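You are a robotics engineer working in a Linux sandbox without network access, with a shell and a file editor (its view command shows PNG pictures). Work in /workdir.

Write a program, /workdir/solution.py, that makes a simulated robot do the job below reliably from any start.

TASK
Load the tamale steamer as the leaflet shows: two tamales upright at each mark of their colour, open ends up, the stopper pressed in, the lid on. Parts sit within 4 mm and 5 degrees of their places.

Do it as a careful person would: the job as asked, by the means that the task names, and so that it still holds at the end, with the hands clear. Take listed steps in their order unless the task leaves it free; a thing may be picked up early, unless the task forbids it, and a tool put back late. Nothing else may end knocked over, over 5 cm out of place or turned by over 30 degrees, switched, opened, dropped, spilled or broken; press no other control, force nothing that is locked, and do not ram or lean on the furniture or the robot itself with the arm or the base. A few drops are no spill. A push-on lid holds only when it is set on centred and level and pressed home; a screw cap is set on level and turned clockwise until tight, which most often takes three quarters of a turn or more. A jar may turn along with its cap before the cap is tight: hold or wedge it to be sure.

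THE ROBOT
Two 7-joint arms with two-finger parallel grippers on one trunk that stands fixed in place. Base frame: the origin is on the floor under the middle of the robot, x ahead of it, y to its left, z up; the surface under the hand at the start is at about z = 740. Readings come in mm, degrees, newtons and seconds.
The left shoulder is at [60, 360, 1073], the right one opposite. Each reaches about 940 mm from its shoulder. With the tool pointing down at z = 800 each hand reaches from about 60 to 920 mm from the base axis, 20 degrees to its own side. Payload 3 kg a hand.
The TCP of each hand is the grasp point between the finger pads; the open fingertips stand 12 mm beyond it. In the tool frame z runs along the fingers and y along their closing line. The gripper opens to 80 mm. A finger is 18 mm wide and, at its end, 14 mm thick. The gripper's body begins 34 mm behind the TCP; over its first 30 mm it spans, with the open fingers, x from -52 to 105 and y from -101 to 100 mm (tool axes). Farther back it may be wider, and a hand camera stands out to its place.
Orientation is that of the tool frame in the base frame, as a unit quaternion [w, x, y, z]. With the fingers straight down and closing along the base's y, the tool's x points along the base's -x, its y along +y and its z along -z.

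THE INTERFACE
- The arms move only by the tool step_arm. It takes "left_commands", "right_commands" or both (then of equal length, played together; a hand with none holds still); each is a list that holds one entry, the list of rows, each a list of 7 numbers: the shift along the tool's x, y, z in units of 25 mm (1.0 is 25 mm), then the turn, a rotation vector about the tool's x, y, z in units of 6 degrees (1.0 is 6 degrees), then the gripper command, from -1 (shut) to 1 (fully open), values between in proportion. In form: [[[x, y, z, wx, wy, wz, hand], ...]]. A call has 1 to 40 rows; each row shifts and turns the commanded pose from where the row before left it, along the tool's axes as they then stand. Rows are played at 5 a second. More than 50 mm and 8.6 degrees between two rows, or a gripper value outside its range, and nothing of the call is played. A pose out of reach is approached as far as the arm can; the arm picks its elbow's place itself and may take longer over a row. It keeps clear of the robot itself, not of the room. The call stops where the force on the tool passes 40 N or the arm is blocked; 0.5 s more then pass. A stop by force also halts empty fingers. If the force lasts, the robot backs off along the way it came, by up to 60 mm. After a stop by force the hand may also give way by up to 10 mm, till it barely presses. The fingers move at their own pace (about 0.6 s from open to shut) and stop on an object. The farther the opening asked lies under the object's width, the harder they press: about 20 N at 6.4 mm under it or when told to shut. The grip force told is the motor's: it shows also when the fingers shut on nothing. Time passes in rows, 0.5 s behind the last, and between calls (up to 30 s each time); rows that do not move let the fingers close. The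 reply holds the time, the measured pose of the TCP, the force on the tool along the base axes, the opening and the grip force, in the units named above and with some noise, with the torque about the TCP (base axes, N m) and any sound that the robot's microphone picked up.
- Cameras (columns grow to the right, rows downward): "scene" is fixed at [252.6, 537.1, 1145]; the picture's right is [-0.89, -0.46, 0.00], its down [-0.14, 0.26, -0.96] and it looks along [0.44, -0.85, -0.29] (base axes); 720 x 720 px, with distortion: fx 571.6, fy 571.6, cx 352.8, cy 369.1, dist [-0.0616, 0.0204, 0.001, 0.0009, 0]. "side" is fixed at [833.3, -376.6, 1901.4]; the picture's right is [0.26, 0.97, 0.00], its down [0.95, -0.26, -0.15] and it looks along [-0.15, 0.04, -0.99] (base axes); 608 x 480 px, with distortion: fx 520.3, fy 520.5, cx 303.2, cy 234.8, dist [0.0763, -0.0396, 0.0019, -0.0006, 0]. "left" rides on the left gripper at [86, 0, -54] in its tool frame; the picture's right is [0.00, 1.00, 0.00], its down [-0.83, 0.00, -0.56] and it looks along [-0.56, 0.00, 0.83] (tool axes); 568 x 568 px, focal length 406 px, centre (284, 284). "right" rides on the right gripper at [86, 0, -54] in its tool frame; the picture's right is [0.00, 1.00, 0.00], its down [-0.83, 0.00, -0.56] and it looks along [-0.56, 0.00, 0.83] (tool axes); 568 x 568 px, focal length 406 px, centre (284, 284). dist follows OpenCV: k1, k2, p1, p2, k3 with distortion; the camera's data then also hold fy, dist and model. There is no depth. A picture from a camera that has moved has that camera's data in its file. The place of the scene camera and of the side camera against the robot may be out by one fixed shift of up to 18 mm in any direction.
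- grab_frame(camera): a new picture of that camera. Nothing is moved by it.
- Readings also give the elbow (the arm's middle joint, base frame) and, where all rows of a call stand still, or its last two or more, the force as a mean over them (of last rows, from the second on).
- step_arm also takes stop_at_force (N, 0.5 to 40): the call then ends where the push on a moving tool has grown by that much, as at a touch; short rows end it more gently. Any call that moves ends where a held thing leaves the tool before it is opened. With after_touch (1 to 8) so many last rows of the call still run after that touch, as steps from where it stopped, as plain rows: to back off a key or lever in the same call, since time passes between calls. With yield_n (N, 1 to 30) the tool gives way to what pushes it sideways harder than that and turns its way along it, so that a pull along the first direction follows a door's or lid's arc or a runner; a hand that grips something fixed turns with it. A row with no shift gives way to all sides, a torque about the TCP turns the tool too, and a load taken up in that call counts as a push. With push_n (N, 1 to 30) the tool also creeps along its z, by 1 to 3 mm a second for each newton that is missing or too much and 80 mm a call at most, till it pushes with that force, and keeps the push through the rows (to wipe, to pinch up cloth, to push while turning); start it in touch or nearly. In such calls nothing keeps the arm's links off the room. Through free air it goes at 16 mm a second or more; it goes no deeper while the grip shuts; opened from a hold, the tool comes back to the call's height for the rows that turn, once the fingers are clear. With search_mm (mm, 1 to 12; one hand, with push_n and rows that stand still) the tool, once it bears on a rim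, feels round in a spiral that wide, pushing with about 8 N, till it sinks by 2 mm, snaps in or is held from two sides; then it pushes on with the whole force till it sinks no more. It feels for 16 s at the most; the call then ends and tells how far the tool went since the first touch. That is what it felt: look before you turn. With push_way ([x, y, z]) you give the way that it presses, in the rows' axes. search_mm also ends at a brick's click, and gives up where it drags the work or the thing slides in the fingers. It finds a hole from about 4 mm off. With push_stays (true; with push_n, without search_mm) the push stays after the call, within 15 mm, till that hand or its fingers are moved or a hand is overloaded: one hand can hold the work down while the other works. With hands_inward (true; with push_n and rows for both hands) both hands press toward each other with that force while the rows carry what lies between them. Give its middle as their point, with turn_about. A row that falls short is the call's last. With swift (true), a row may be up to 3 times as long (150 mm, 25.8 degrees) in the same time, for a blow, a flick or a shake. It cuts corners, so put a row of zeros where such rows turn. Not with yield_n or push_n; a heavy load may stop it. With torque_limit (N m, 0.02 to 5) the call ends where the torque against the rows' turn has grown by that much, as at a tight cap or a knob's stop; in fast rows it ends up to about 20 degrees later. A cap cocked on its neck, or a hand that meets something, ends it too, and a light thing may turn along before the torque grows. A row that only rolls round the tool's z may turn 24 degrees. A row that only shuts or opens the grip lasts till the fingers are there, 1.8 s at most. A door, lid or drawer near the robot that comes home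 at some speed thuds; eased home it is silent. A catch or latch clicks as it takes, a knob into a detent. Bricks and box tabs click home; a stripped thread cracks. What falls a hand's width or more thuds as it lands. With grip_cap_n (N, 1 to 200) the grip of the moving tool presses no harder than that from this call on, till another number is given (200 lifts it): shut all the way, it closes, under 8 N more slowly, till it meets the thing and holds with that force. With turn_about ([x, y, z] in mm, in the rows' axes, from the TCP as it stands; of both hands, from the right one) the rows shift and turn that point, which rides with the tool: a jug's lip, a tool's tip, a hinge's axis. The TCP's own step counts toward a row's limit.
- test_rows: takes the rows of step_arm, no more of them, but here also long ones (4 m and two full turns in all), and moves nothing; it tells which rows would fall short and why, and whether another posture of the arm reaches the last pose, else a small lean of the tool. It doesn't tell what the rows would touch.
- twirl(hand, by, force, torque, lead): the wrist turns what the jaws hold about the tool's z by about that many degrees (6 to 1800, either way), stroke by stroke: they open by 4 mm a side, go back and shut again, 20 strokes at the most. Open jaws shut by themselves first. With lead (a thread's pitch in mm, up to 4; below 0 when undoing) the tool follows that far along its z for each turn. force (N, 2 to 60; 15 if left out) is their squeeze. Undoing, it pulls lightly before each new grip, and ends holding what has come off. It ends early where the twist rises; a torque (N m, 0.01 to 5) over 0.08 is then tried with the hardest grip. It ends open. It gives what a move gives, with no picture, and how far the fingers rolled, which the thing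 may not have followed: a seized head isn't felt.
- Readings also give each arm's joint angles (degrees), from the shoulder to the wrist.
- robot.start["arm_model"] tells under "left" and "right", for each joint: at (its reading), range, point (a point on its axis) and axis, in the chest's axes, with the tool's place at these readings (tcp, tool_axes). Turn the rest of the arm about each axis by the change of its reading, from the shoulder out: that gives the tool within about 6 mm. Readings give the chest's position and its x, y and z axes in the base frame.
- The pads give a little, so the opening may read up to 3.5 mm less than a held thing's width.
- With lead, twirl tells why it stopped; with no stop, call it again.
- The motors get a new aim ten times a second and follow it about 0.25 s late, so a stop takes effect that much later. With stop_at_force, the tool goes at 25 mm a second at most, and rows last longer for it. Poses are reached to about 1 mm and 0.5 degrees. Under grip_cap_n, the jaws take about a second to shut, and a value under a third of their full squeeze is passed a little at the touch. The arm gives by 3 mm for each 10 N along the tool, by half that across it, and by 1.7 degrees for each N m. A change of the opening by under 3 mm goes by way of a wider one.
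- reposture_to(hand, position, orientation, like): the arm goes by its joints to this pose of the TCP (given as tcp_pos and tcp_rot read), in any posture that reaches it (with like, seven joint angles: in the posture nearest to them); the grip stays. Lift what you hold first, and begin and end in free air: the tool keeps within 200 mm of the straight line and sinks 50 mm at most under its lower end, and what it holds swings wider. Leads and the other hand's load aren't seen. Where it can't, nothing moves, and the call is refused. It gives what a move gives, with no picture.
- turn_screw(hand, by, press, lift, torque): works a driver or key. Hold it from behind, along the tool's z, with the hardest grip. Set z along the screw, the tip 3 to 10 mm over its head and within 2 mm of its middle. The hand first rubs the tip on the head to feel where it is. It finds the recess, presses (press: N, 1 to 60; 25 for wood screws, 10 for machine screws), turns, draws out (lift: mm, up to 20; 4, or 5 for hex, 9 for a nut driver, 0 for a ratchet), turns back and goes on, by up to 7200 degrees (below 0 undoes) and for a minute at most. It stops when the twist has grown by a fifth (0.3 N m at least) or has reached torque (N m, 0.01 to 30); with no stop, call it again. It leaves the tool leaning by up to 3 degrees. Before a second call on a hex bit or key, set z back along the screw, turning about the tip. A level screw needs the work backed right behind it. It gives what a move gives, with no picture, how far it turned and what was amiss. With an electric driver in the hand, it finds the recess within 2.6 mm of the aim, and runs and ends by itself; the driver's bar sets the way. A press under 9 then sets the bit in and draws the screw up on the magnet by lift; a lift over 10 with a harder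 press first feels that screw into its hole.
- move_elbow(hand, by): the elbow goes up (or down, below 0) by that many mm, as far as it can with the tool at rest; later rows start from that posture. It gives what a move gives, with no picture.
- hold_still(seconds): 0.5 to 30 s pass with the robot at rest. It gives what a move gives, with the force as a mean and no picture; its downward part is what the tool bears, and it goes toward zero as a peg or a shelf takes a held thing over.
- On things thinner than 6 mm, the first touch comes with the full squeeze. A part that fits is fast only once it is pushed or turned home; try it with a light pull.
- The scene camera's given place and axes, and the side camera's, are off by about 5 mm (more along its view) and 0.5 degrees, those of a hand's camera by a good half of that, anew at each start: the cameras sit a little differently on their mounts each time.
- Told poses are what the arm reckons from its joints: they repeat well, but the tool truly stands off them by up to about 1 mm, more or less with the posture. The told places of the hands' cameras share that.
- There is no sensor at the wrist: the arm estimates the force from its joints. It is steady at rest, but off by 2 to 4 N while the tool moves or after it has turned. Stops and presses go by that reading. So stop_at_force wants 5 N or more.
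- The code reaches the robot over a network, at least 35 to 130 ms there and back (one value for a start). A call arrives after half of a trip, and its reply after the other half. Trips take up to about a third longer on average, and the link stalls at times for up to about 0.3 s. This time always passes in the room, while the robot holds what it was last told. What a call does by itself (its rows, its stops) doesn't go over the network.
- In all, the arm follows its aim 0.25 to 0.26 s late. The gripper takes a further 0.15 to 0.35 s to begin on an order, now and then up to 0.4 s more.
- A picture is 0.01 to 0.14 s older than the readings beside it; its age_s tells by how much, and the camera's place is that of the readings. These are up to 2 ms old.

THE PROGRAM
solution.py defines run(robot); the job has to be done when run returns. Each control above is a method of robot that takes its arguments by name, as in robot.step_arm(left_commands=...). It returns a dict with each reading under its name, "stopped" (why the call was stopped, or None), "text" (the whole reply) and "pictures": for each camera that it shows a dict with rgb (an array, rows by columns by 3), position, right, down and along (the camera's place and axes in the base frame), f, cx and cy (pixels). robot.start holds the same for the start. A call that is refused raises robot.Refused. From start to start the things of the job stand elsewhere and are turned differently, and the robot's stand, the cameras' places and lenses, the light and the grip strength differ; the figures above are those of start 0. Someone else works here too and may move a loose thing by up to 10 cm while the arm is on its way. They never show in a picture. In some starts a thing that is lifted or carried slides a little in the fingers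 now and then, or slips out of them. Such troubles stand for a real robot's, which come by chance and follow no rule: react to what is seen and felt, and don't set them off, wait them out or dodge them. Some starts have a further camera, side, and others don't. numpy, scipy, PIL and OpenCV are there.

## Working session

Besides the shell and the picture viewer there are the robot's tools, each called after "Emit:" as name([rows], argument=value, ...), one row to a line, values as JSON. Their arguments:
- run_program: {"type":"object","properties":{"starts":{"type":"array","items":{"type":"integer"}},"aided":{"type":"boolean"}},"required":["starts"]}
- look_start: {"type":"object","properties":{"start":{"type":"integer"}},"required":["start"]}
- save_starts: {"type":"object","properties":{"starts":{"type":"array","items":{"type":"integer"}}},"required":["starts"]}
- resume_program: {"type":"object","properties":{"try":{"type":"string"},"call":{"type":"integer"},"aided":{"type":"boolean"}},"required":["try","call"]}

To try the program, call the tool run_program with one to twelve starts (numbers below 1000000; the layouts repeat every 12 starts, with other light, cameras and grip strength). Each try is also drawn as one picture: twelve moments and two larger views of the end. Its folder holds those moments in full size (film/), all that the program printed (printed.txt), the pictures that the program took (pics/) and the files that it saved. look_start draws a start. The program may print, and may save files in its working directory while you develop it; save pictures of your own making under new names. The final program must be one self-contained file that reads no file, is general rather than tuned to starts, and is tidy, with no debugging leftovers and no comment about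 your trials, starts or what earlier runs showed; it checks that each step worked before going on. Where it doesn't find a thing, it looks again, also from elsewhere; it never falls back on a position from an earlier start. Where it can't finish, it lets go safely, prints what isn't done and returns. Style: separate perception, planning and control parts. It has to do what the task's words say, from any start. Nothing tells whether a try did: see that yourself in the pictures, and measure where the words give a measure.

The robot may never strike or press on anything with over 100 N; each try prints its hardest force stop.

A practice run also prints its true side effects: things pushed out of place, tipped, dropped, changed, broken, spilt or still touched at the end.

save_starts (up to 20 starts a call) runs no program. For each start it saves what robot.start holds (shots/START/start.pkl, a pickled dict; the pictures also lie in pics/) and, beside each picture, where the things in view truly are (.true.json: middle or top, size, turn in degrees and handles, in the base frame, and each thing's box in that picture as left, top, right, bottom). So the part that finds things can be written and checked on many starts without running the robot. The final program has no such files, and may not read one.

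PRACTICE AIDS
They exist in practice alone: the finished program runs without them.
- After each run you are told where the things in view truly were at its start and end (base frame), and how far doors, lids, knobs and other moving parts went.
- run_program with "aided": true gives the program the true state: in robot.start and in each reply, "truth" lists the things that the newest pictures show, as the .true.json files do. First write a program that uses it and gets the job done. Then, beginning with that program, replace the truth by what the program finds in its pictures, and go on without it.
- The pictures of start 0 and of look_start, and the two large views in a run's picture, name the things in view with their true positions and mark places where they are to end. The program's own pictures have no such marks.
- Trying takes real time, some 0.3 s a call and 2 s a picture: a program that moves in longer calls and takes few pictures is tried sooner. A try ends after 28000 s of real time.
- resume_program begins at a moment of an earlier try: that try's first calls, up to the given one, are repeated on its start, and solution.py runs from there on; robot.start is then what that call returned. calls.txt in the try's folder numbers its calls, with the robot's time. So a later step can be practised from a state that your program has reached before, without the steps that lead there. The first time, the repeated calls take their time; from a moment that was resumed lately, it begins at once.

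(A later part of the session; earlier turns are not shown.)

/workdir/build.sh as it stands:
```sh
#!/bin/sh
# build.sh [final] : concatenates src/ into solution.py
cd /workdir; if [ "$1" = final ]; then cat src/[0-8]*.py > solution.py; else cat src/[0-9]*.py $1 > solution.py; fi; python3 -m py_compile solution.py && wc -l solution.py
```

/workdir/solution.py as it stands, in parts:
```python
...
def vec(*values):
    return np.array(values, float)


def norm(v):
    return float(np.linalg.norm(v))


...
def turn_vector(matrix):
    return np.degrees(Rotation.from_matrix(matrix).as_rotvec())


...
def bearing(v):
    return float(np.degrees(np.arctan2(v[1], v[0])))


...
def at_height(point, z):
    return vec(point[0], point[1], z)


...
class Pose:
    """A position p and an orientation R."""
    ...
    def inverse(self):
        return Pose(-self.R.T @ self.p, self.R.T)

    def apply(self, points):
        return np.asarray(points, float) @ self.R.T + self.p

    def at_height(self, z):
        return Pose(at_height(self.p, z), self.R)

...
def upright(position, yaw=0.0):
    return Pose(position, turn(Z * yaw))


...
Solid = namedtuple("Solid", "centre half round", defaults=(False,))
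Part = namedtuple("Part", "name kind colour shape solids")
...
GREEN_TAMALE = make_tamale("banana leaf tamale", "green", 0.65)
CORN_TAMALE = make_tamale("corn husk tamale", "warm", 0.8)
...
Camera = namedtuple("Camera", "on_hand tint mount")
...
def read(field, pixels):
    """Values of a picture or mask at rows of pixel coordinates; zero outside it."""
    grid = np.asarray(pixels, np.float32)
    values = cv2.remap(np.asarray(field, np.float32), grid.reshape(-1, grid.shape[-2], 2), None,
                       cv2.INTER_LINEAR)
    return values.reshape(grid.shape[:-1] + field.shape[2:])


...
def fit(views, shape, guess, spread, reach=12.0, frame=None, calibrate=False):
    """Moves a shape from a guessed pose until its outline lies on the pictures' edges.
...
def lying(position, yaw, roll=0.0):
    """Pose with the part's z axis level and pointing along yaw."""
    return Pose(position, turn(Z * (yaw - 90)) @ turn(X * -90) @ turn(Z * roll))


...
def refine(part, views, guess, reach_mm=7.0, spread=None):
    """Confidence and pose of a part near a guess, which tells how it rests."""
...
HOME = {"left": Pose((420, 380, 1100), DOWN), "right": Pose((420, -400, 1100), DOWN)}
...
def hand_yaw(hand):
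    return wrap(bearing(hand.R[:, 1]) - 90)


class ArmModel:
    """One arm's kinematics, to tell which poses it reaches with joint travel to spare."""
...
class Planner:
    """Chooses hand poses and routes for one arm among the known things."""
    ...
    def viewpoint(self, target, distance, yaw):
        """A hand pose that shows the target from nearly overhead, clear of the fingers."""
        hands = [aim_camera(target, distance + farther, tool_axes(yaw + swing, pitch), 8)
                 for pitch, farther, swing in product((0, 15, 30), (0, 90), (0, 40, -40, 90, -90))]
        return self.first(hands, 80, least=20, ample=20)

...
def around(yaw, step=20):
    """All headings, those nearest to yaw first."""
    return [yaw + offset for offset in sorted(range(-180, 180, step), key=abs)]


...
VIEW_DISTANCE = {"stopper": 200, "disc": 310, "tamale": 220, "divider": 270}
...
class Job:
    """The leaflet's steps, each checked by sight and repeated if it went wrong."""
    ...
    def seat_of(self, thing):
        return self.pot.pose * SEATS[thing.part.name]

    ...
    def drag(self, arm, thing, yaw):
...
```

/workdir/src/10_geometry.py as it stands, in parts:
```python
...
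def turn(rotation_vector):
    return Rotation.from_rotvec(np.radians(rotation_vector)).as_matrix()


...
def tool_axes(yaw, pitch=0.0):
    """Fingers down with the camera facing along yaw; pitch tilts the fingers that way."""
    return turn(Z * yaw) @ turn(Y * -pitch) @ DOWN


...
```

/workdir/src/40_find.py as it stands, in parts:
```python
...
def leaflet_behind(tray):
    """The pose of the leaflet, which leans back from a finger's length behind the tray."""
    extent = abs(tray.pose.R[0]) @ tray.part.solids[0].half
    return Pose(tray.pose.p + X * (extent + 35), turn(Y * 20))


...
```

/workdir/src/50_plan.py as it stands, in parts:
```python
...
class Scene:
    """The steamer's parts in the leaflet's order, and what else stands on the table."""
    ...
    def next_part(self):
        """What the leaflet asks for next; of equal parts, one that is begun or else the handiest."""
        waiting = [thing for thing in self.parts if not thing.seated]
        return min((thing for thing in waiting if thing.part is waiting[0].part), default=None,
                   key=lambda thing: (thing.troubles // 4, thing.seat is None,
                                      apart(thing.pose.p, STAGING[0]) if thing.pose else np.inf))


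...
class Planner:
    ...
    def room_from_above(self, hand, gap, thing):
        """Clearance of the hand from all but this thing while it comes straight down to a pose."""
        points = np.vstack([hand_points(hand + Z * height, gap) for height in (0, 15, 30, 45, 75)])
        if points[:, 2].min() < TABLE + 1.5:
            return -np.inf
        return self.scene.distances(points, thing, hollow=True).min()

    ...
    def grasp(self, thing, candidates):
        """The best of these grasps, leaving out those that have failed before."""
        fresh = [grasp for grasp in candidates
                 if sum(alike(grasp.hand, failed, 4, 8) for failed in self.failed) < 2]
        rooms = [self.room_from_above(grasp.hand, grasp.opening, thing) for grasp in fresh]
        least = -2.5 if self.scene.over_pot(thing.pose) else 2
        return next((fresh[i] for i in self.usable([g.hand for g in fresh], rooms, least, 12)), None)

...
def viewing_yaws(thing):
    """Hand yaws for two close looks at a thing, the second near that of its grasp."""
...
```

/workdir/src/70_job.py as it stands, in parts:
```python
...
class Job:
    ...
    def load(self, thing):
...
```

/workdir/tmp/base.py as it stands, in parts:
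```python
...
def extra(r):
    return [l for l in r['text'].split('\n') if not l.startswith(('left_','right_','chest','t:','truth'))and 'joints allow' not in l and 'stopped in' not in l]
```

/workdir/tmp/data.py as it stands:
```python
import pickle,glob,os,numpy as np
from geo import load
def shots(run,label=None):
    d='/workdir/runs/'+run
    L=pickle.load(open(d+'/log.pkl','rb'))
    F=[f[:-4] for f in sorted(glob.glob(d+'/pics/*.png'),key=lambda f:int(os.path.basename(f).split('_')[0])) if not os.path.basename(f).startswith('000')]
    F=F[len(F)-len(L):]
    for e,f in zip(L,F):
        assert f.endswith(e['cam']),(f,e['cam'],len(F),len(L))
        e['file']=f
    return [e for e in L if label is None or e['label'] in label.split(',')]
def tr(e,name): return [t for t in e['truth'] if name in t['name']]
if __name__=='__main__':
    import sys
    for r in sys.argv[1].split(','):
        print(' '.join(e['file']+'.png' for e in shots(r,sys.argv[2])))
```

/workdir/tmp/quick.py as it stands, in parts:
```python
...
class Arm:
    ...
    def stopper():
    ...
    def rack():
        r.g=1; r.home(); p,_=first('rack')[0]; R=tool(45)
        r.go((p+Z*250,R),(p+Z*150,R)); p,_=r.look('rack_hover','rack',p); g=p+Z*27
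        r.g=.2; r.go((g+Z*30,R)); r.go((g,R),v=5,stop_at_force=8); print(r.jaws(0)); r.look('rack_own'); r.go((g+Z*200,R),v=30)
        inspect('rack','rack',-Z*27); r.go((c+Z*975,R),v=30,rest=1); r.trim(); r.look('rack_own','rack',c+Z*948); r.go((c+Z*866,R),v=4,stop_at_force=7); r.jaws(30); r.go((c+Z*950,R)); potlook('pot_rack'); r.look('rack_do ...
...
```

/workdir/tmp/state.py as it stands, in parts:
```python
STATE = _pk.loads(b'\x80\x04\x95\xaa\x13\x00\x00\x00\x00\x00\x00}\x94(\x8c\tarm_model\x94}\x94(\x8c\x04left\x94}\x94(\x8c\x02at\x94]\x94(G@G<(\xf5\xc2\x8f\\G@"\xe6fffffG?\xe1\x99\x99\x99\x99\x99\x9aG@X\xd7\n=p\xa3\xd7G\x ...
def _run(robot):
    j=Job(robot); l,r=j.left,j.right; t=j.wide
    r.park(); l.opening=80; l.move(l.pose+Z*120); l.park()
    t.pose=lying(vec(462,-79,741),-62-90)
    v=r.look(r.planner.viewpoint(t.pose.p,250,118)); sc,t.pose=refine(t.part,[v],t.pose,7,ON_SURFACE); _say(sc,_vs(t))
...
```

```bash
cd /workdir && cat > src/90_dev.py <<'EOF'


# ---- DEV ----
import pickle as _pk, traceback as _tb, sys as _sys
np.set_printoptions(precision=1, suppress=True)
LOG = []; _S = {'n': 0, 'truth': [], 'drop': None}; STATE = None; DROP = None; LIMIT = 2600
_NAMES = {'stopper': 'stopper', 'rack': 'steaming rack', 'lid': 'steamer lid', 'wide divider': 'wide', 'narrow divider': 'narrow', 'banana leaf tamale': 'banana', 'corn husk tamale': 'corn husk'}
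def _say(*a): print('  [%d %.0f]' % (_S['n'], _S.get('t', 0)), *a)
def _vs(thing):
    part, pose = thing.part, thing.pose
    c = pose.apply(Z * {'rack': 29, 'lid': 26}.get(part.name, 0))
    T = [t for t in _S['truth'] or [] if _NAMES[part.name] in t['name']]
    s = '%s %s yaw %.0f tilt %.1f' % (part.name[:6], c, pose.yaw, pose.tilt)
    if T:
        t = min(T, key=lambda t: norm(t['centre'] - c)); s += ' %s %s (%s %s)' % ('ERR' if norm(c - t['centre']) > 3.2 else 'err', c - t['centre'], t['yaw'], t['tilt'])
    return s
class _Robot:
    def __init__(s, r): s.r = r; s.start = r.start; s.Refused = r.Refused
    def __getattr__(s, k):
        def f(**kw):
            if _S.get('t', 0) > LIMIT: raise SystemError('time limit')
            h = 'left' if 'left_commands' in kw or kw.get('hand') == 'left' else 'right'
            arm = _S['job'].arms[h] if 'job' in _S else None; fake = False
            if k == 'step_arm' and _S['drop'] and _S['drop'][0] == h and arm.thing:
                rows = kw[h + '_commands'][0]; n = _S['drop'][1]; _S['drop'][1] -= len(rows)
                if n < len(rows):
                    rows = rows + [[0] * 6 + [-1]] * 4; fake = True; _S['drop'] = None
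                    kw = {h + '_commands': [(rows[:n] + [r[:6] + [(arm.gap + 16) / 40 - 1] for r in rows[n:n + 4]] + [[0] * 6 + [(arm.gap + 16) / 40 - 1]] * 2)[:40]]}
            r = getattr(s.r, k)(**kw); _S['n'] += 1; _S['t'] = r.get('t', _S.get('t', 0))
            if fake: r = dict(r, stopped='left the tool'); _say('FAKE DROP', r[h + '_tcp_pos'])
            if k == 'grab_frame': _S['truth'] = r.get('truth')
            else:
                ex = [l[:110] for l in r['text'].split('\n') if not l.startswith(('left_', 'right_', 'chest', 't:', 'truth')) and 'joints allow' not in l and 'as was asked' not in l and 'stops so far' not in l]
                if ex or kw.get('stop_at_force', 0) > 12: _say('!!', k, h, r[h + '_tcp_pos'], r[h + '_ft_force'], np.round(r[h + '_joint angles']) if ex and 'snap' not in ex[0] else '', ex)
            return r
        return f
def _wrap(cls, name, after=None, before=None):
    old = getattr(cls, name)
    def new(self, *a, **k):
        before and before(self, *a, **k); r = old(self, *a, **k); after and after(self, r, *a, **k); return r
    setattr(cls, name, new)
def _looked(arm, v, *a, **k):
    st = [f.name for f in _tb.extract_stack() if f.name not in ('new', '_looked', '<lambda>', '<listcomp>', 'look')]; j = _S['job']
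    LOG.append(dict(label=st[-1], step=_S.get('step'), n=_S['n'], cams={a.side: (a.camera.on_hand.p, a.camera.on_hand.R, a.camera.tint, a.camera.mount) for a in (j.left, j.right)}, cam=arm.side, truth=_S['truth'], camera=(arm.camera.on_hand.p, arm.camera.on_hand.R, arm.camera.tint, arm.camera.mount),
        things=[(t.part.name, t.pose.p, t.pose.R, t.seated) for t in j.scene.things if t.pose], full=[(t.pose and (t.pose.p, t.pose.R), t.seat and (t.seat.p, t.seat.R), t.seated, t.troubles) for t in j.scene.things],
        tray=j.scene.tray.part and j.scene.tray.part.solids[0].half, read={k: x for k, x in arm.readings.items() if k.startswith(('left_', 'right_'))}))
_wrap(Arm, 'look', _looked)
def _located(j, r, t, *a):
    s = refine(t.part, r, t.pose, 2)[0]
    if 'ERR' in _vs(t) or s < .74 or t.troubles: _say('locate', _vs(t), 'score %.2f' % s)
_wrap(Lookout, 'locate', _located)
_wrap(Lookout, 'search', before=lambda j, t: _say('search', t.part.name))
_wrap(Job, 'drag', before=lambda j, t: _say('drag', _vs(t)))
_wrap(Lookout, 'measure_grip', lambda j, r, arm, views, *a, **k: _say('grip', _vs(arm.thing), arm.grip.p, 'sup %.2f' % fit(views, arm.thing.part.shape, arm.thing.pose, np.zeros(6), 0).support))
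_wrap(Lookout, 'calibrate', lambda j, r: _say('pot', j.pot.pose.p, round(j.pot.pose.yaw, 1), j.arms['right'].camera.mount, j.marks.values(), [t.part.name for t in j.scene.things if t.part and not t.pose]))
_wrap(Lookout, 'confirm_pot', lambda j, r, v, s, *a: _say('confirm', r.p - j.pot.pose.p, 'sup %.2f' % fit([v], s, r, np.zeros(6), 0).support))
def _judged(j, f, t, v):
    d = j.scene.seat_of(t).inverse() * f.pose
    if t is _S['thing'] or not t.seated: _say('judge', t.part.name[:6], t.seated, d.p, turn_vector(d.R), 'sup %.2f' % f.support, 'pot', j.pot.pose.p, round(j.pot.pose.yaw, 1), _vs(t).split('tilt')[1] if t.pose else '')
_wrap(Lookout, 'judge', _judged)
def _closed(arm, r, t, w):
    n = DROP and DROP(arm, t); _S['drop'] = n and [arm.side, n]
_wrap(Arm, 'close_on', _closed)
def _begin(j, t): _S['step'] = t.part.name; _S['thing'] = t; _say('STEP', t.part.name, t.troubles or '')
_wrap(Job, 'load', before=_begin)
_init = Job.__init__
def _init2(j, robot):
    if STATE:
        _S['n'] = STATE['n']; robot.start = dict(robot.start); robot.start.setdefault('arm_model', STATE['arm_model'])
        if 'left_tcp_pos' not in robot.start: robot.start.update(robot.hold_still(seconds=.5))
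        robot.start['pictures'] = {c: robot.grab_frame(camera=c)['pictures'][c] for c in ('left', 'right')}
    _init(j, robot); _S['job'] = j
    if STATE:
        for a in (j.left, j.right):
            c = STATE['cams'][a.side]; a.camera = Camera(Pose(c[0], c[1]), c[2], c[3]); a.opening = a.gap
        j.scene.tray.part = Part('tray', 'fixture', 'blue', [], [Solid(Z * 6, STATE['tray'])])
        for t, (p, s, t.seated, t.troubles) in zip(j.scene.things, STATE['full']): t.pose, t.seat = p and Pose(*p), s and Pose(*s)
        j.lookout.marks = {GREEN_TAMALE.name: [135, 315], CORN_TAMALE.name: [45, 225]}
        j.survey = lambda: True
Job.__init__ = _init2
_run = run
def run(robot):
    try: _run(_Robot(robot))
    except Exception: _tb.print_exc(file=_sys.stdout)
    _pk.dump(LOG, open('log.pkl', 'wb')); print('\n' * 2500)
EOF
cat > tmp/mkresume.py <<'EOF'
# mkresume.py RUN CALL [extra.py] : builds solution.py with the job state of that moment
import sys,pickle,os
run,call=sys.argv[1],int(sys.argv[2])
L=pickle.load(open(f'/workdir/runs/{run}/log.pkl','rb')); st=pickle.load(open('/workdir/shots/1/start.pkl','rb'))
e=([e for e in L if e['n']>=call] or L[-1:])[0]
S=dict(arm_model=st['arm_model'],cams=e['cams'],full=e['full'],tray=e['tray'],n=call)
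open('/workdir/tmp/state.py','w').write('\nSTATE = _pk.loads(%r)\n'%pickle.dumps(S)+(open(sys.argv[3]).read() if len(sys.argv)>3 else ''))
os.system('/workdir/build.sh tmp/state.py'); print(e['n'],e['step'])
EOF
./build.sh; python3 -m pyflakes solution.py 2>&1 | head
cat > tmp/t3.py <<'EOF'
# offline planning check with true layouts
from lib import *
import time
st=pickle.load(open('/workdir/shots/1/start.pkl','rb'))
for s in range(12):
    T={}
    for f in glob.glob(f'/workdir/shots/{s}/pics/*.true.json'):
        t=json.load(open(f)); t=t if isinstance(t,list) else t.get('things',t)
        for x in t: T[x['name'],tuple(x['centre'])]=x
    T=list(T.values()); g=lambda n:[t for t in T if n in t['name']]
    sc=Scene(); P={k:Planner(ArmModel(st,k),sc,HOME[OTHER[k]].p) for k in OTHER}
    sc.pot.pose=Pose((765,-290 if s==0 else -240,740))
    sc.stopper.pose=Pose(g('stopper')[0]['centre']); sc.rack.pose=Pose(at_height(g('steaming rack')[0]['centre'],740)); sc.lid.pose=Pose(at_height(g('steamer lid')[0]['centre'],740))
    for th,n in((sc.wide,'wide'),(sc.narrow,'narrow')): th.pose=upright(g(n)[0]['centre'],g(n)[0]['yaw'])
    sc.holder.pose=upright(at_height((sc.wide.pose.p+sc.narrow.pose.p)/2,740),sc.wide.pose.yaw)
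    for th,t in zip(sc.tamales,g('banana')+g('corn husk')): th.pose=lying(t['centre'],t['yaw']-90)
    c=np.mean([t.pose.p for t in sc.tamales if t.pose],0); sc.tray.part=Part('tray','fixture','blue',[],[Solid(Z*6,vec(140,140,6))]); sc.tray.pose=upright(at_height(c,740),sc.tamales[0].pose.yaw-2); sc.leaflet.pose=leaflet_behind(sc.tray)
    out=[]; t0=time.time()
    while th:=sc.next_part():
        if th.pose:
            a,b=viewing_yaws(th); tgt=at_height(th.pose.p,np.clip(th.pose.p[2],755,792))
            vs=[next((k[0]+'%d'%hand_yaw(h) for k in sorted(P,reverse=th.part.kind!='divider') if (h:=P[k].viewpoint(tgt,VIEW_DISTANCE[th.part.kind],around(y,30)[:7]))),'NONE') for y in (a,b)]
            r=next((m.side[0]+'%d/%d'%(hand_yaw(gr.hand),180-gr.hand.tilt) for m in MOVES[th.part.kind](th) if (gr:=P[m.side].grasp(th,m.grasps))),None)
            if not r: d=P['left'].drag(th); r='drag %d'%bearing(d[1]) if d else 'NONE'
            if th.part.kind!='tamale' or 'NONE' in r+str(vs) or th in sc.tamales[::4]: out.append(th.part.name[:2]+':'+','.join(vs)+'>'+r)
        th.seated=True; th.pose=None
    print(s,*out,'%.0fs'%(time.time()-t0))
EOF
cd tmp; python3 t3.py
```

```text
1748 solution.py
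python3.13: No module named pyflakes
0 st:r-25,r45>r80/35 ra:r-25,r45>r45/0 wi:l82,l37>l2/28 na:l-78,l-33>l2/28 ba:r83,r163>r163/0 co:r82,r162>r162/0 li:r-25,r45>drag -179 1s
1 st:r-25,r45>r59/35 ra:r-25,r45>r45/0 wi:l92,l47>l12/28 na:l-68,l-23>l12/28 ba:r86,r166>r166/0 co:r85,r165>r165/0 li:r-25,r45>drag -171 1s
2 st:r-25,r45>r20/35 ra:r-25,r45>r45/0 wi:l44,l-1>l144/28 na:l-116,l-71>l-36/28 ba:r98,r178>r178/0 co:r97,r177>r177/0 li:r-25,r45>l-25/30 1s
3 st:r-25,r45>r80/35 ra:r-25,r45>r45/0 wi:l77,l32>l-3/28 na:l-83,l-38>l-3/28 ba:r90,r170>r170/0 co:r89,r169>r169/0 li:r-25,r45>drag -171 1s
4 st:r-25,r15>r0/35 ra:r-25,r45>r45/0 wi:l66,l51>l16/27 na:l-64,l-19>l16/27 ba:r87,r167>r167/0 co:r86,r166>r166/0 li:r-25,r45>drag 176 1s
5 st:r-25,r45>r40/0 ra:r-25,r45>r45/0 wi:l79,l34>l-1/28 na:l-81,l-36>l-1/28 ba:r105,r-175>r-175/0 co:r104,r-176>r-176/0 li:r-25,r45>drag -173 1s
6 st:r-25,r45>r40/0 ra:r-25,r45>r45/0 wi:l75,l30>l-5/27 na:l-85,l-40>l-5/27 ba:r75,r155>r155/0 co:r74,r154>r154/0 li:r5,r45>l-25/30 1s
7 st:r-25,r45>r100/35 ra:r-25,r45>r45/0 wi:l62,l47>l-168/28 na:l-68,l-23>l12/28 ba:r108,r-172>r-172/0 co:r107,r-173>r-173/0 li:r-25,r45>drag -169 1s
8 st:r-25,r45>r80/35 ra:r-25,r45>r45/0 wi:l64,l49>l14/28 na:l-66,l-21>l14/28 ba:r114,r164>r-166/0 co:r113,r163>r-167/0 li:r-25,r45>drag 176 1s
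9 st:r-25,r45>r40/0 ra:r-25,r45>r45/0 wi:l59,l44>l9/28 na:l-71,l-26>l9/28 ba:r88,r168>r168/0 co:r87,r167>r167/0 li:r-25,r45>drag 176 1s
10 st:r-25,r15>r0/0 ra:r-25,r45>r45/0 wi:l75,l59>l25/28 na:l-55,l-10>l25/28 ba:r103,r-177>r-177/0 co:r102,r121>NONE co:r102,r-178>r-178/0 li:r-25,r45>drag 177 1s
11 st:r-25,r45>r80/35 ra:r-25,r45>r45/0 wi:l88,l43>l8/28 na:l-72,l-27>l8/28 ba:r96,r176>r176/0 co:r95,r175>r175/0 co:r95,r175>NONE li:r-25,r45>drag 176 1s
```

```bash
cd /workdir/tmp && python3 - <<'EOF'
s=open('t3.py').read()
s=s.replace("            if th.part.kind!='tamale' or","""            if th.part.kind=='tamale':
                al=bearing(th.pose.R[:,2]); rm=lambda pi,ro=0,sh=0:P['right'].room_from_above(Pose(th.pose.apply(Z*sh)+Z*7,turn(th.pose.R[:,2]*ro)@tool_axes(al,pi)),54,th)
                if rm(0)<8: print('   ',s,th.part.name[:4],th.pose.p,round(al),[(pi,ro,sh,round(rm(pi,ro,sh),0)) for pi,ro,sh in((0,0,0),(0,10,0),(0,-10,0),(18,0,-28),(-18,0,28),(-32,0,28),(-32,-8,28),(-32,0,0))])
            if 0 and th.part.kind!='tamale' or""").replace("    print(s,*out","    0 and print(s,*out")
exec(s.replace('round(rm(pi,ro,sh),0)','int(max(-99,rm(pi,ro,sh)))'))
EOF
```

```text
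    0 bana [ 611. -501.  760.] 163 [(0, 0, 0, 3), (0, 10, 0, -1), (0, -10, 0, -3), (18, 0, -28, 1), (-18, 0, 28, 1), (-32, 0, 28, 0), (-32, -8, 28, -4), (-32, 0, 0, 0)]
    0 bana [ 566. -632.  760.] 163 [(0, 0, 0, 3), (0, 10, 0, -3), (0, -10, 0, -3), (18, 0, -28, 1), (-18, 0, 28, 1), (-32, 0, 28, 0), (-32, -8, 28, -4), (-32, 0, 0, 0)]
    0 bana [ 711. -613.  760.] 159 [(0, 0, 0, 3), (0, 10, 0, -3), (0, -10, 0, -3), (18, 0, -28, 1), (-18, 0, 28, 1), (-32, 0, 28, 0), (-32, -8, 28, -4), (-32, 0, 0, 0)]
    0 bana [ 666. -743.  760.] 159 [(0, 0, 0, 3), (0, 10, 0, -3), (0, -10, 0, -1), (18, 0, -28, 1), (-18, 0, 28, 1), (-32, 0, 28, 0), (-32, -8, 28, -3), (-32, 0, 0, 0)]
    0 corn [ 589. -568.  760.] 162 [(0, 0, 0, 3), (0, 10, 0, -3), (0, -10, 0, -3), (18, 0, -28, 1), (-18, 0, 28, 1), (-32, 0, 28, 0), (-32, -8, 28, -4), (-32, 0, 0, 0)]
    0 corn [ 734. -545.  760.] 162 [(0, 0, 0, 3), (0, 10, 0, -1), (0, -10, 0, -3), (18, 0, -28, -17), (-18, 0, 28, 1), (-32, 0, 28, 0), (-32, -8, 28, -4), (-32, 0, 0, 0)]
    0 corn [ 543. -700.  760.] 160 [(0, 0, 0, 3), (0, 10, 0, -3), (0, -10, 0, -1), (18, 0, -28, 1), (-18, 0, 28, 1), (-32, 0, 28, 0), (-32, -8, 28, -3), (-32, 0, 0, 0)]
    0 corn [ 688. -677.  760.] 160 [(0, 0, 0, 3), (0, 10, 0, -3), (0, -10, 0, -3), (18, 0, -28, 1), (-18, 0, 28, 1), (-32, 0, 28, 0), (-32, -8, 28, -4), (-32, 0, 0, 0)]
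    1 bana [ 616. -446.  760.] 166 [(0, 0, 0, 3), (0, 10, 0, -1), (0, -10, 0, -3), (18, 0, -28, 1), (-18, 0, 28, 1), (-32, 0, 28, 0), (-32, -8, 28, -4), (-32, 0, 0, 0)]
    1 bana [ 578. -579.  760.] 166 [(0, 0, 0, 3), (0, 10, 0, -3), (0, -10, 0, -3), (18, 0, -28, 1), (-18, 0, 28, 1), (-32, 0, 28, 0), (-32, -8, 28, -4), (-32, 0, 0, 0)]
    1 bana [ 721. -552.  760.] 162 [(0, 0, 0, 3), (0, 10, 0, -3), (0, -10, 0, -3), (18, 0, -28, 1), (-18, 0, 28, 1), (-32, 0, 28, 0), (-32, -8, 28, -4), (-32, 0, 0, 0)]
    1 bana [ 684. -684.  760.] 162 [(0, 0, 0, 3), (0, 10, 0, -3), (0, -10, 0, -1), (18, 0, -28, 1), (-18, 0, 28, 1), (-32, 0, 28, 0), (-32, -8, 28, -3), (-32, 0, 0, 0)]
    1 corn [ 597. -513.  760.] 165 [(0, 0, 0, 3), (0, 10, 0, -3), (0, -10, 0, -3), (18, 0, -28, 1), (-18, 0, 28, 1), (-32, 0, 28, 0), (-32, -8, 28, -4), (-32, 0, 0, 0)]
    1 corn [ 741. -483.  760.] 165 [(0, 0, 0, 3), (0, 10, 0, -3), (0, -10, 0, -3), (18, 0, -28, -18), (-18, 0, 28, 1), (-32, 0, 28, 0), (-32, -8, 28, -4), (-32, 0, 0, 0)]
    1 corn [ 559. -648.  760.] 163 [(0, 0, 0, 3), (0, 10, 0, -3), (0, -10, 0, -1), (18, 0, -28, 1), (-18, 0, 28, 1), (-32, 0, 28, 0), (-32, -8, 28, -3), (-32, 0, 0, 0)]
    1 corn [ 703. -617.  760.] 163 [(0, 0, 0, 3), (0, 10, 0, -3), (0, -10, 0, -3), (18, 0, -28, 1), (-18, 0, 28, 1), (-32, 0, 28, 0), (-32, -8, 28, -4), (-32, 0, 0, 0)]
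    2 bana [ 539. -436.  760.] 178 [(0, 0, 0, 3), (0, 10, 0, -1), (0, -10, 0, -3), (18, 0, -28, 1), (-18, 0, 28, 1), (-32, 0, 28, 0), (-32, -8, 28, -4), (-32, 0, 0, 0)]
    2 bana [ 663. -518.  760.] 174 [(0, 0, 0, 3), (0, 10, 0, -3), (0, -10, 0, -3), (18, 0, -28, -19), (-18, 0, 28, 1), (-32, 0, 28, 0), (-32, -8, 28, -4), (-32, 0, 0, 0)]
    2 bana [ 529. -574.  760.] 178 [(0, 0, 0, 3), (0, 10, 0, -3), (0, -10, 0, -3), (18, 0, -28, 1), (-18, 0, 28, 1), (-32, 0, 28, 0), (-32, -8, 28, -4), (-32, 0, 0, 0)]
    2 bana [ 653. -656.  760.] 174 [(0, 0, 0, 3), (0, 10, 0, -3), (0, -10, 0, -1), (18, 0, -28, -9), (-18, 0, 28, 1), (-32, 0, 28, 0), (-32, -8, 28, -3), (-32, 0, 0, 0)]
    2 corn [ 669. -446.  760.] 177 [(0, 0, 0, 3), (0, 10, 0, -1), (0, -10, 0, -3), (18, 0, -28, -19), (-18, 0, 28, 1), (-32, 0, 28, 0), (-32, -8, 28, -4), (-32, 0, 0, 0)]
    2 corn [ 534. -506.  760.] 177 [(0, 0, 0, 3), (0, 10, 0, -3), (0, -10, 0, -3), (18, 0, -28, 1), (-18, 0, 28, 1), (-32, 0, 28, 0), (-32, -8, 28, -4), (-32, 0, 0, 0)]
    2 corn [ 659. -586.  760.] 175 [(0, 0, 0, 3), (0, 10, 0, -3), (0, -10, 0, -3), (18, 0, -28, -15), (-18, 0, 28, 1), (-32, 0, 28, 0), (-32, -8, 28, -4), (-32, 0, 0, 0)]
    2 corn [ 524. -645.  760.] 175 [(0, 0, 0, 3), (0, 10, 0, -3), (0, -10, 0, -1), (18, 0, -28, 1), (-18, 0, 28, 1), (-32, 0, 28, 0), (-32, -8, 28, -3), (-32, 0, 0, 0)]
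    3 bana [ 609. -452.  760.] 170 [(0, 0, 0, 3), (0, 10, 0, -1), (0, -10, 0, -3), (18, 0, -28, 1), (-18, 0, 28, 1), (-32, 0, 28, 0), (-32, -8, 28, -4), (-32, 0, 0, 0)]
    3 bana [ 581. -587.  760.] 170 [(0, 0, 0, 3), (0, 10, 0, -3), (0, -10, 0, -3), (18, 0, -28, 1), (-18, 0, 28, 1), (-32, 0, 28, 0), (-32, -8, 28, -4), (-32, 0, 0, 0)]
    3 bana [ 721. -551.  760.] 166 [(0, 0, 0, 3), (0, 10, 0, -3), (0, -10, 0, -3), (18, 0, -28, -5), (-18, 0, 28, 1), (-32, 0, 28, 0), (-32, -8, 28, -4), (-32, 0, 0, 0)]
    3 bana [ 693. -686.  760.] 166 [(0, 0, 0, 3), (0, 10, 0, -3), (0, -10, 0, -1), (18, 0, -28, 1), (-18, 0, 28, 1), (-32, 0, 28, 0), (-32, -8, 28, -3), (-32, 0, 0, 0)]
    3 corn [ 595. -521.  760.] 169 [(0, 0, 0, 3), (0, 10, 0, -3), (0, -10, 0, -3), (18, 0, -28, 1), (-18, 0, 28, 1), (-32, 0, 28, 0), (-32, -8, 28, -4), (-32, 0, 0, 0)]
    3 corn [ 736. -480.  760.] 169 [(0, 0, 0, 3), (0, 10, 0, -2), (0, -10, 0, -3), (18, 0, -28, -19), (-18, 0, 28, 1), (-32, 0, 28, 0), (-32, -8, 28, -4), (-32, 0, 0, 0)]
    3 corn [ 707. -617.  760.] 167 [(0, 0, 0, 3), (0, 10, 0, -3), (0, -10, 0, -3), (18, 0, -28, 1), (-18, 0, 28, 1), (-32, 0, 28, 0), (-32, -8, 28, -4), (-32, 0, 0, 0)]
    3 corn [ 566. -657.  760.] 167 [(0, 0, 0, 3), (0, 10, 0, -3), (0, -10, 0, -1), (18, 0, -28, 1), (-18, 0, 28, 1), (-32, 0, 28, 0), (-32, -8, 28, -3), (-32, 0, 0, 0)]
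    4 bana [ 595. -448.  760.] 167 [(0, 0, 0, 3), (0, 10, 0, -1), (0, -10, 0, -3), (18, 0, -28, 1), (-18, 0, 28, 1), (-32, 0, 28, 0), (-32, -8, 28, -4), (-32, 0, 0, 0)]
    4 bana [ 560. -582.  760.] 167 [(0, 0, 0, 3), (0, 10, 0, -3), (0, -10, 0, -3), (18, 0, -28, 1), (-18, 0, 28, 1), (-32, 0, 28, 0), (-32, -8, 28, -4), (-32, 0, 0, 0)]
    4 bana [ 702. -552.  760.] 163 [(0, 0, 0, 3), (0, 10, 0, -3), (0, -10, 0, -3), (18, 0, -28, 0), (-18, 0, 28, 1), (-32, 0, 28, 0), (-32, -8, 28, -4), (-32, 0, 0, 0)]
    4 bana [ 667. -685.  760.] 163 [(0, 0, 0, 3), (0, 10, 0, -3), (0, -10, 0, -1), (18, 0, -28, 1), (-18, 0, 28, 1), (-32, 0, 28, 0), (-32, -8, 28, -3), (-32, 0, 0, 0)]
    4 corn [ 577. -516.  760.] 166 [(0, 0, 0, 3), (0, 10, 0, -3), (0, -10, 0, -3), (18, 0, -28, 1), (-18, 0, 28, 1), (-32, 0, 28, 0), (-32, -8, 28, -4), (-32, 0, 0, 0)]
    4 corn [ 721. -482.  760.] 166 [(0, 0, 0, 3), (0, 10, 0, -1), (0, -10, 0, -3), (18, 0, -28, -19), (-18, 0, 28, 1), (-32, 0, 28, 0), (-32, -8, 28, -4), (-32, 0, 0, 0)]
    4 corn [ 685. -618.  760.] 164 [(0, 0, 0, 3), (0, 10, 0, -3), (0, -10, 0, -3), (18, 0, -28, 1), (-18, 0, 28, 1), (-32, 0, 28, 0), (-32, -8, 28, -4), (-32, 0, 0, 0)]
    4 corn [ 542. -651.  760.] 164 [(0, 0, 0, 3), (0, 10, 0, -3), (0, -10, 0, -1), (18, 0, -28, 1), (-18, 0, 28, 1), (-32, 0, 28, 0), (-32, -8, 28, -3), (-32, 0, 0, 0)]
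    5 bana [ 611. -485.  760.] -175 [(0, 0, 0, 3), (0, 10, 0, -1), (0, -10, 0, -3), (18, 0, -28, 1), (-18, 0, 28, 1), (-32, 0, 28, 0), (-32, -8, 28, -4), (-32, 0, 0, 0)]
    5 bana [ 745. -552.  760.] -179 [(0, 0, 0, 3), (0, 10, 0, -3), (0, -10, 0, -3), (18, 0, -28, -17), (-18, 0, 28, 1), (-32, 0, 28, 0), (-32, -8, 28, -4), (-32, 0, 0, 0)]
    5 bana [ 618. -623.  760.] -175 [(0, 0, 0, 3), (0, 10, 0, -3), (0, -10, 0, -3), (18, 0, -28, 1), (-18, 0, 28, 1), (-32, 0, 28, 0), (-32, -8, 28, -4), (-32, 0, 0, 0)]
    5 bana [ 751. -689.  760.] -179 [(0, 0, 0, 3), (0, 10, 0, -3), (0, -10, 0, -1), (18, 0, -28, -18), (-18, 0, 28, 1), (-32, 0, 28, 0), (-32, -8, 28, -3), (-32, 0, 0, 0)]
    5 corn [ 741. -480.  760.] -176 [(0, 0, 0, 3), (0, 10, 0, -3), (0, -10, 0, -3), (18, 0, -28, -14), (-18, 0, 28, 1), (-32, 0, 28, 0), (-32, -8, 28, -4), (-32, 0, 0, 0)]
    5 corn [ 615. -555.  760.] -176 [(0, 0, 0, 3), (0, 10, 0, -3), (0, -10, 0, -3), (18, 0, -28, 1), (-18, 0, 28, 1), (-32, 0, 28, 0), (-32, -8, 28, -4), (-32, 0, 0, 0)]
    5 corn [ 748. -620.  760.] -178 [(0, 0, 0, 3), (0, 10, 0, -3), (0, -10, 0, -3), (18, 0, -28, -19), (-18, 0, 28, 1), (-32, 0, 28, 0), (-32, -8, 28, -4), (-32, 0, 0, 0)]
    5 corn [ 621. -694.  760.] -178 [(0, 0, 0, 3), (0, 10, 0, -3), (0, -10, 0, -1), (18, 0, -28, 1), (-18, 0, 28, 1), (-32, 0, 28, 0), (-32, -8, 28, -3), (-32, 0, 0, 0)]
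    6 bana [ 621. -455.  760.] 155 [(0, 0, 0, 3), (0, 10, 0, -1), (0, -10, 0, -3), (18, 0, -28, 1), (-18, 0, 28, 1), (-32, 0, 28, 0), (-32, -8, 28, -4), (-32, 0, 0, 0)]
    6 bana [ 559. -578.  760.] 155 [(0, 0, 0, 3), (0, 10, 0, -3), (0, -10, 0, -3), (18, 0, -28, 1), (-18, 0, 28, 1), (-32, 0, 28, 0), (-32, -8, 28, -4), (-32, 0, 0, 0)]
    6 bana [ 704. -578.  760.] 151 [(0, 0, 0, 3), (0, 10, 0, -3), (0, -10, 0, -3), (18, 0, -28, 1), (-18, 0, 28, 1), (-32, 0, 28, 0), (-32, -8, 28, -4), (-32, 0, 0, 0)]
    6 bana [ 642. -701.  760.] 151 [(0, 0, 0, 3), (0, 10, 0, -3), (0, -10, 0, -1), (18, 0, -28, 1), (-18, 0, 28, 1), (-32, 0, 28, 0), (-32, -8, 28, -3), (-32, 0, 0, 0)]
    6 corn [ 590. -517.  760.] 154 [(0, 0, 0, 3), (0, 10, 0, -3), (0, -10, 0, -3), (18, 0, -28, 1), (-18, 0, 28, 1), (-32, 0, 28, 0), (-32, -8, 28, -4), (-32, 0, 0, 0)]
    6 corn [ 737. -514.  760.] 154 [(0, 0, 0, 3), (0, 10, 0, -1), (0, -10, 0, -3), (18, 0, -28, -11), (-18, 0, 28, 1), (-32, 0, 28, 0), (-32, -8, 28, -4), (-32, 0, 0, 0)]
    6 corn [ 526. -642.  760.] 152 [(0, 0, 0, 3), (0, 10, 0, -3), (0, -10, 0, -1), (18, 0, -28, 1), (-18, 0, 28, 1), (-32, 0, 28, 0), (-32, -8, 28, -3), (-32, 0, 0, 0)]
    6 corn [ 674. -639.  760.] 152 [(0, 0, 0, 3), (0, 10, 0, -3), (0, -10, 0, -3), (18, 0, -28, 1), (-18, 0, 28, 1), (-32, 0, 28, 0), (-32, -8, 28, -4), (-32, 0, 0, 0)]
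    7 bana [ 574. -448.  760.] -172 [(0, 0, 0, 3), (0, 10, 0, -1), (0, -10, 0, -3), (18, 0, -28, 1), (-18, 0, 28, 1), (-32, 0, 28, 0), (-32, -8, 28, -4), (-32, 0, 0, 0)]
    7 bana [ 710. -507.  760.] -176 [(0, 0, 0, 3), (0, 10, 0, -3), (0, -10, 0, -3), (18, 0, -28, -9), (-18, 0, 28, 1), (-32, 0, 28, 0), (-32, -8, 28, -4), (-32, 0, 0, 0)]
    7 bana [ 587. -585.  760.] -172 [(0, 0, 0, 3), (0, 10, 0, -3), (0, -10, 0, -3), (18, 0, -28, 1), (-18, 0, 28, 1), (-32, 0, 28, 0), (-32, -8, 28, -4), (-32, 0, 0, 0)]
    7 bana [ 724. -645.  760.] -176 [(0, 0, 0, 3), (0, 10, 0, -3), (0, -10, 0, -1), (18, 0, -28, -19), (-18, 0, 28, 1), (-32, 0, 28, 0), (-32, -8, 28, -3), (-32, 0, 0, 0)]
    7 corn [ 703. -436.  760.] -173 [(0, 0, 0, -2), (0, 10, 0, -3), (0, -10, 0, -3), (18, 0, -28, -3), (-18, 0, 28, 1), (-32, 0, 28, 0), (-32, -8, 28, -4), (-32, 0, 0, 0)]
    7 corn [ 581. -517.  760.] -173 [(0, 0, 0, 3), (0, 10, 0, -3), (0, -10, 0, -3), (18, 0, -28, 1), (-18, 0, 28, 1), (-32, 0, 28, 0), (-32, -8, 28, -4), (-32, 0, 0, 0)]
    7 corn [ 717. -575.  760.] -175 [(0, 0, 0, 3), (0, 10, 0, -3), (0, -10, 0, -3), (18, 0, -28, -16), (-18, 0, 28, 1), (-32, 0, 28, 0), (-32, -8, 28, -4), (-32, 0, 0, 0)]
    7 corn [ 594. -657.  760.] -175 [(0, 0, 0, 3), (0, 10, 0, -3), (0, -10, 0, -1), (18, 0, -28, 1), (-18, 0, 28, 1), (-32, 0, 28, 0), (-32, -8, 28, -3), (-32, 0, 0, 0)]
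    8 bana [ 568. -472.  760.] -166 [(0, 0, 0, 3), (0, 10, 0, -1), (0, -10, 0, -3), (18, 0, -28, 1), (-18, 0, 28, 1), (-32, 0, 28, 0), (-32, -8, 28, -4), (-32, 0, 0, 0)]
    8 bana [ 710. -517.  760.] -170 [(0, 0, 0, 3), (0, 10, 0, -3), (0, -10, 0, -3), (18, 0, -28, 1), (-18, 0, 28, 1), (-32, 0, 28, 0), (-32, -8, 28, -4), (-32, 0, 0, 0)]
    8 bana [ 596. -607.  760.] -166 [(0, 0, 0, 3), (0, 10, 0, -3), (0, -10, 0, -3), (18, 0, -28, 1), (-18, 0, 28, 1), (-32, 0, 28, 0), (-32, -8, 28, -4), (-32, 0, 0, 0)]
    8 bana [ 738. -652.  760.] -170 [(0, 0, 0, 3), (0, 10, 0, -3), (0, -10, 0, -1), (18, 0, -28, -19), (-18, 0, 28, 1), (-32, 0, 28, 0), (-32, -8, 28, -3), (-32, 0, 0, 0)]
    8 corn [ 696. -447.  760.] -167 [(0, 0, 0, 3), (0, 10, 0, -1), (0, -10, 0, -3), (18, 0, -28, -3), (-18, 0, 28, 1), (-32, 0, 28, 0), (-32, -8, 28, -4), (-32, 0, 0, 0)]
    8 corn [ 582. -541.  760.] -167 [(0, 0, 0, 3), (0, 10, 0, -3), (0, -10, 0, -3), (18, 0, -28, 1), (-18, 0, 28, 1), (-32, 0, 28, 0), (-32, -8, 28, -4), (-32, 0, 0, 0)]
    8 corn [ 724. -584.  760.] -169 [(0, 0, 0, 3), (0, 10, 0, -3), (0, -10, 0, -3), (18, 0, -28, -7), (-18, 0, 28, 1), (-32, 0, 28, 0), (-32, -8, 28, -4), (-32, 0, 0, 0)]
    8 corn [ 610. -678.  760.] -169 [(0, 0, 0, 3), (0, 10, 0, -3), (0, -10, 0, -1), (18, 0, -28, 1), (-18, 0, 28, 1), (-32, 0, 28, 0), (-32, -8, 28, -3), (-32, 0, 0, 0)]
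    9 bana [ 613. -451.  760.] 168 [(0, 0, 0, 3), (0, 10, 0, -1), (0, -10, 0, -3), (18, 0, -28, 1), (-18, 0, 28, 1), (-32, 0, 28, 0), (-32, -8, 28, -4), (-32, 0, 0, 0)]
    9 bana [ 580. -584.  760.] 168 [(0, 0, 0, 3), (0, 10, 0, -3), (0, -10, 0, -3), (18, 0, -28, 1), (-18, 0, 28, 1), (-32, 0, 28, 0), (-32, -8, 28, -4), (-32, 0, 0, 0)]
    9 bana [ 721. -552.  760.] 164 [(0, 0, 0, 3), (0, 10, 0, -3), (0, -10, 0, -3), (18, 0, -28, -2), (-18, 0, 28, 1), (-32, 0, 28, 0), (-32, -8, 28, -4), (-32, 0, 0, 0)]
    9 bana [ 688. -686.  760.] 164 [(0, 0, 0, 3), (0, 10, 0, -3), (0, -10, 0, -1), (18, 0, -28, 1), (-18, 0, 28, 1), (-32, 0, 28, 0), (-32, -8, 28, -3), (-32, 0, 0, 0)]
    9 corn [ 596. -518.  760.] 167 [(0, 0, 0, 3), (0, 10, 0, -3), (0, -10, 0, -3), (18, 0, -28, 1), (-18, 0, 28, 1), (-32, 0, 28, 0), (-32, -8, 28, -4), (-32, 0, 0, 0)]
    9 corn [ 739. -483.  760.] 167 [(0, 0, 0, 3), (0, 10, 0, -3), (0, -10, 0, -3), (18, 0, -28, -19), (-18, 0, 28, 1), (-32, 0, 28, 0), (-32, -8, 28, -4), (-32, 0, 0, 0)]
    9 corn [ 705. -618.  760.] 165 [(0, 0, 0, 3), (0, 10, 0, -3), (0, -10, 0, -3), (18, 0, -28, 1), (-18, 0, 28, 1), (-32, 0, 28, 0), (-32, -8, 28, -4), (-32, 0, 0, 0)]
    9 corn [ 562. -654.  760.] 165 [(0, 0, 0, 3), (0, 10, 0, -3), (0, -10, 0, -1), (18, 0, -28, 1), (-18, 0, 28, 1), (-32, 0, 28, 0), (-32, -8, 28, -3), (-32, 0, 0, 0)]
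    10 bana [ 610. -431.  760.] -177 [(0, 0, 0, 3), (0, 10, 0, -1), (0, -10, 0, -3), (18, 0, -28, 1), (-18, 0, 28, 1), (-32, 0, 28, 0), (-32, -8, 28, -4), (-32, 0, 0, 0)]
    10 bana [ 741. -502.  760.] 179 [(0, 0, 0, 3), (0, 10, 0, -3), (0, -10, 0, -3), (18, 0, -28, -17), (-18, 0, 28, 1), (-32, 0, 28, 0), (-32, -8, 28, -4), (-32, 0, 0, 0)]
    10 bana [ 612. -569.  760.] -177 [(0, 0, 0, 3), (0, 10, 0, -3), (0, -10, 0, -3), (18, 0, -28, 1), (-18, 0, 28, 1), (-32, 0, 28, 0), (-32, -8, 28, -4), (-32, 0, 0, 0)]
    10 bana [ 743. -640.  760.] 179 [(0, 0, 0, 3), (0, 10, 0, -3), (0, -10, 0, -1), (18, 0, -28, -19), (-18, 0, 28, 1), (-32, 0, 28, 0), (-32, -8, 28, -3), (-32, 0, 0, 0)]
    10 corn [ 740. -430.  760.] -178 [(0, 0, 0, -5), (0, 10, 0, -5), (0, -10, 0, -5), (18, 0, -28, -19), (-18, 0, 28, -2), (-32, 0, 28, 0), (-32, -8, 28, -4), (-32, 0, 0, -1)]
    10 corn [ 611. -501.  760.] -178 [(0, 0, 0, 3), (0, 10, 0, -3), (0, -10, 0, -3), (18, 0, -28, 1), (-18, 0, 28, 1), (-32, 0, 28, 0), (-32, -8, 28, -4), (-32, 0, 0, 0)]
    10 corn [ 742. -570.  760.] -180 [(0, 0, 0, 3), (0, 10, 0, -3), (0, -10, 0, -3), (18, 0, -28, -18), (-18, 0, 28, 1), (-32, 0, 28, 0), (-32, -8, 28, -4), (-32, 0, 0, 0)]
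    10 corn [ 613. -641.  760.] -180 [(0, 0, 0, 3), (0, 10, 0, -3), (0, -10, 0, -1), (18, 0, -28, 1), (-18, 0, 28, 1), (-32, 0, 28, 0), (-32, -8, 28, -3), (-32, 0, 0, 0)]
    11 bana [ 622. -456.  760.] 176 [(0, 0, 0, 3), (0, 10, 0, -1), (0, -10, 0, -3), (18, 0, -28, 1), (-18, 0, 28, 1), (-32, 0, 28, 0), (-32, -8, 28, -4), (-32, 0, 0, 0)]
    11 bana [ 744. -541.  760.] 172 [(0, 0, 0, 3), (0, 10, 0, -3), (0, -10, 0, -3), (18, 0, -28, -15), (-18, 0, 28, 1), (-32, 0, 28, 0), (-32, -8, 28, -4), (-32, 0, 0, 0)]
    11 bana [ 609. -593.  760.] 176 [(0, 0, 0, 3), (0, 10, 0, -3), (0, -10, 0, -3), (18, 0, -28, 1), (-18, 0, 28, 1), (-32, 0, 28, 0), (-32, -8, 28, -4), (-32, 0, 0, 0)]
    11 bana [ 731. -678.  760.] 172 [(0, 0, 0, 3), (0, 10, 0, -3), (0, -10, 0, -1), (18, 0, -28, -3), (-18, 0, 28, 1), (-32, 0, 28, 0), (-32, -8, 28, -3), (-32, 0, 0, 0)]
    11 corn [ 615. -525.  760.] 175 [(0, 0, 0, 3), (0, 10, 0, -3), (0, -10, 0, -3), (18, 0, -28, 1), (-18, 0, 28, 1), (-32, 0, 28, 0), (-32, -8, 28, -4), (-32, 0, 0, 0)]
    11 corn [ 752. -469.  760.] 175 [(0, 0, 0, -5), (0, 10, 0, -3), (0, -10, 0, -3), (18, 0, -28, -19), (-18, 0, 28, -2), (-32, 0, 28, 0), (-32, -8, 28, -4), (-32, 0, 0, -2)]
    11 corn [ 738. -609.  760.] 173 [(0, 0, 0, 3), (0, 10, 0, -3), (0, -10, 0, -3), (18, 0, -28, -10), (-18, 0, 28, 1), (-32, 0, 28, 0), (-32, -8, 28, -4), (-32, 0, 0, 0)]
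    11 corn [ 601. -664.  760.] 173 [(0, 0, 0, 3), (0, 10, 0, -3), (0, -10, 0, -1), (18, 0, -28, 1), (-18, 0, 28, 1), (-32, 0, 28, 0), (-32, -8, 28, -3), (-32, 0, 0, 0)]
```

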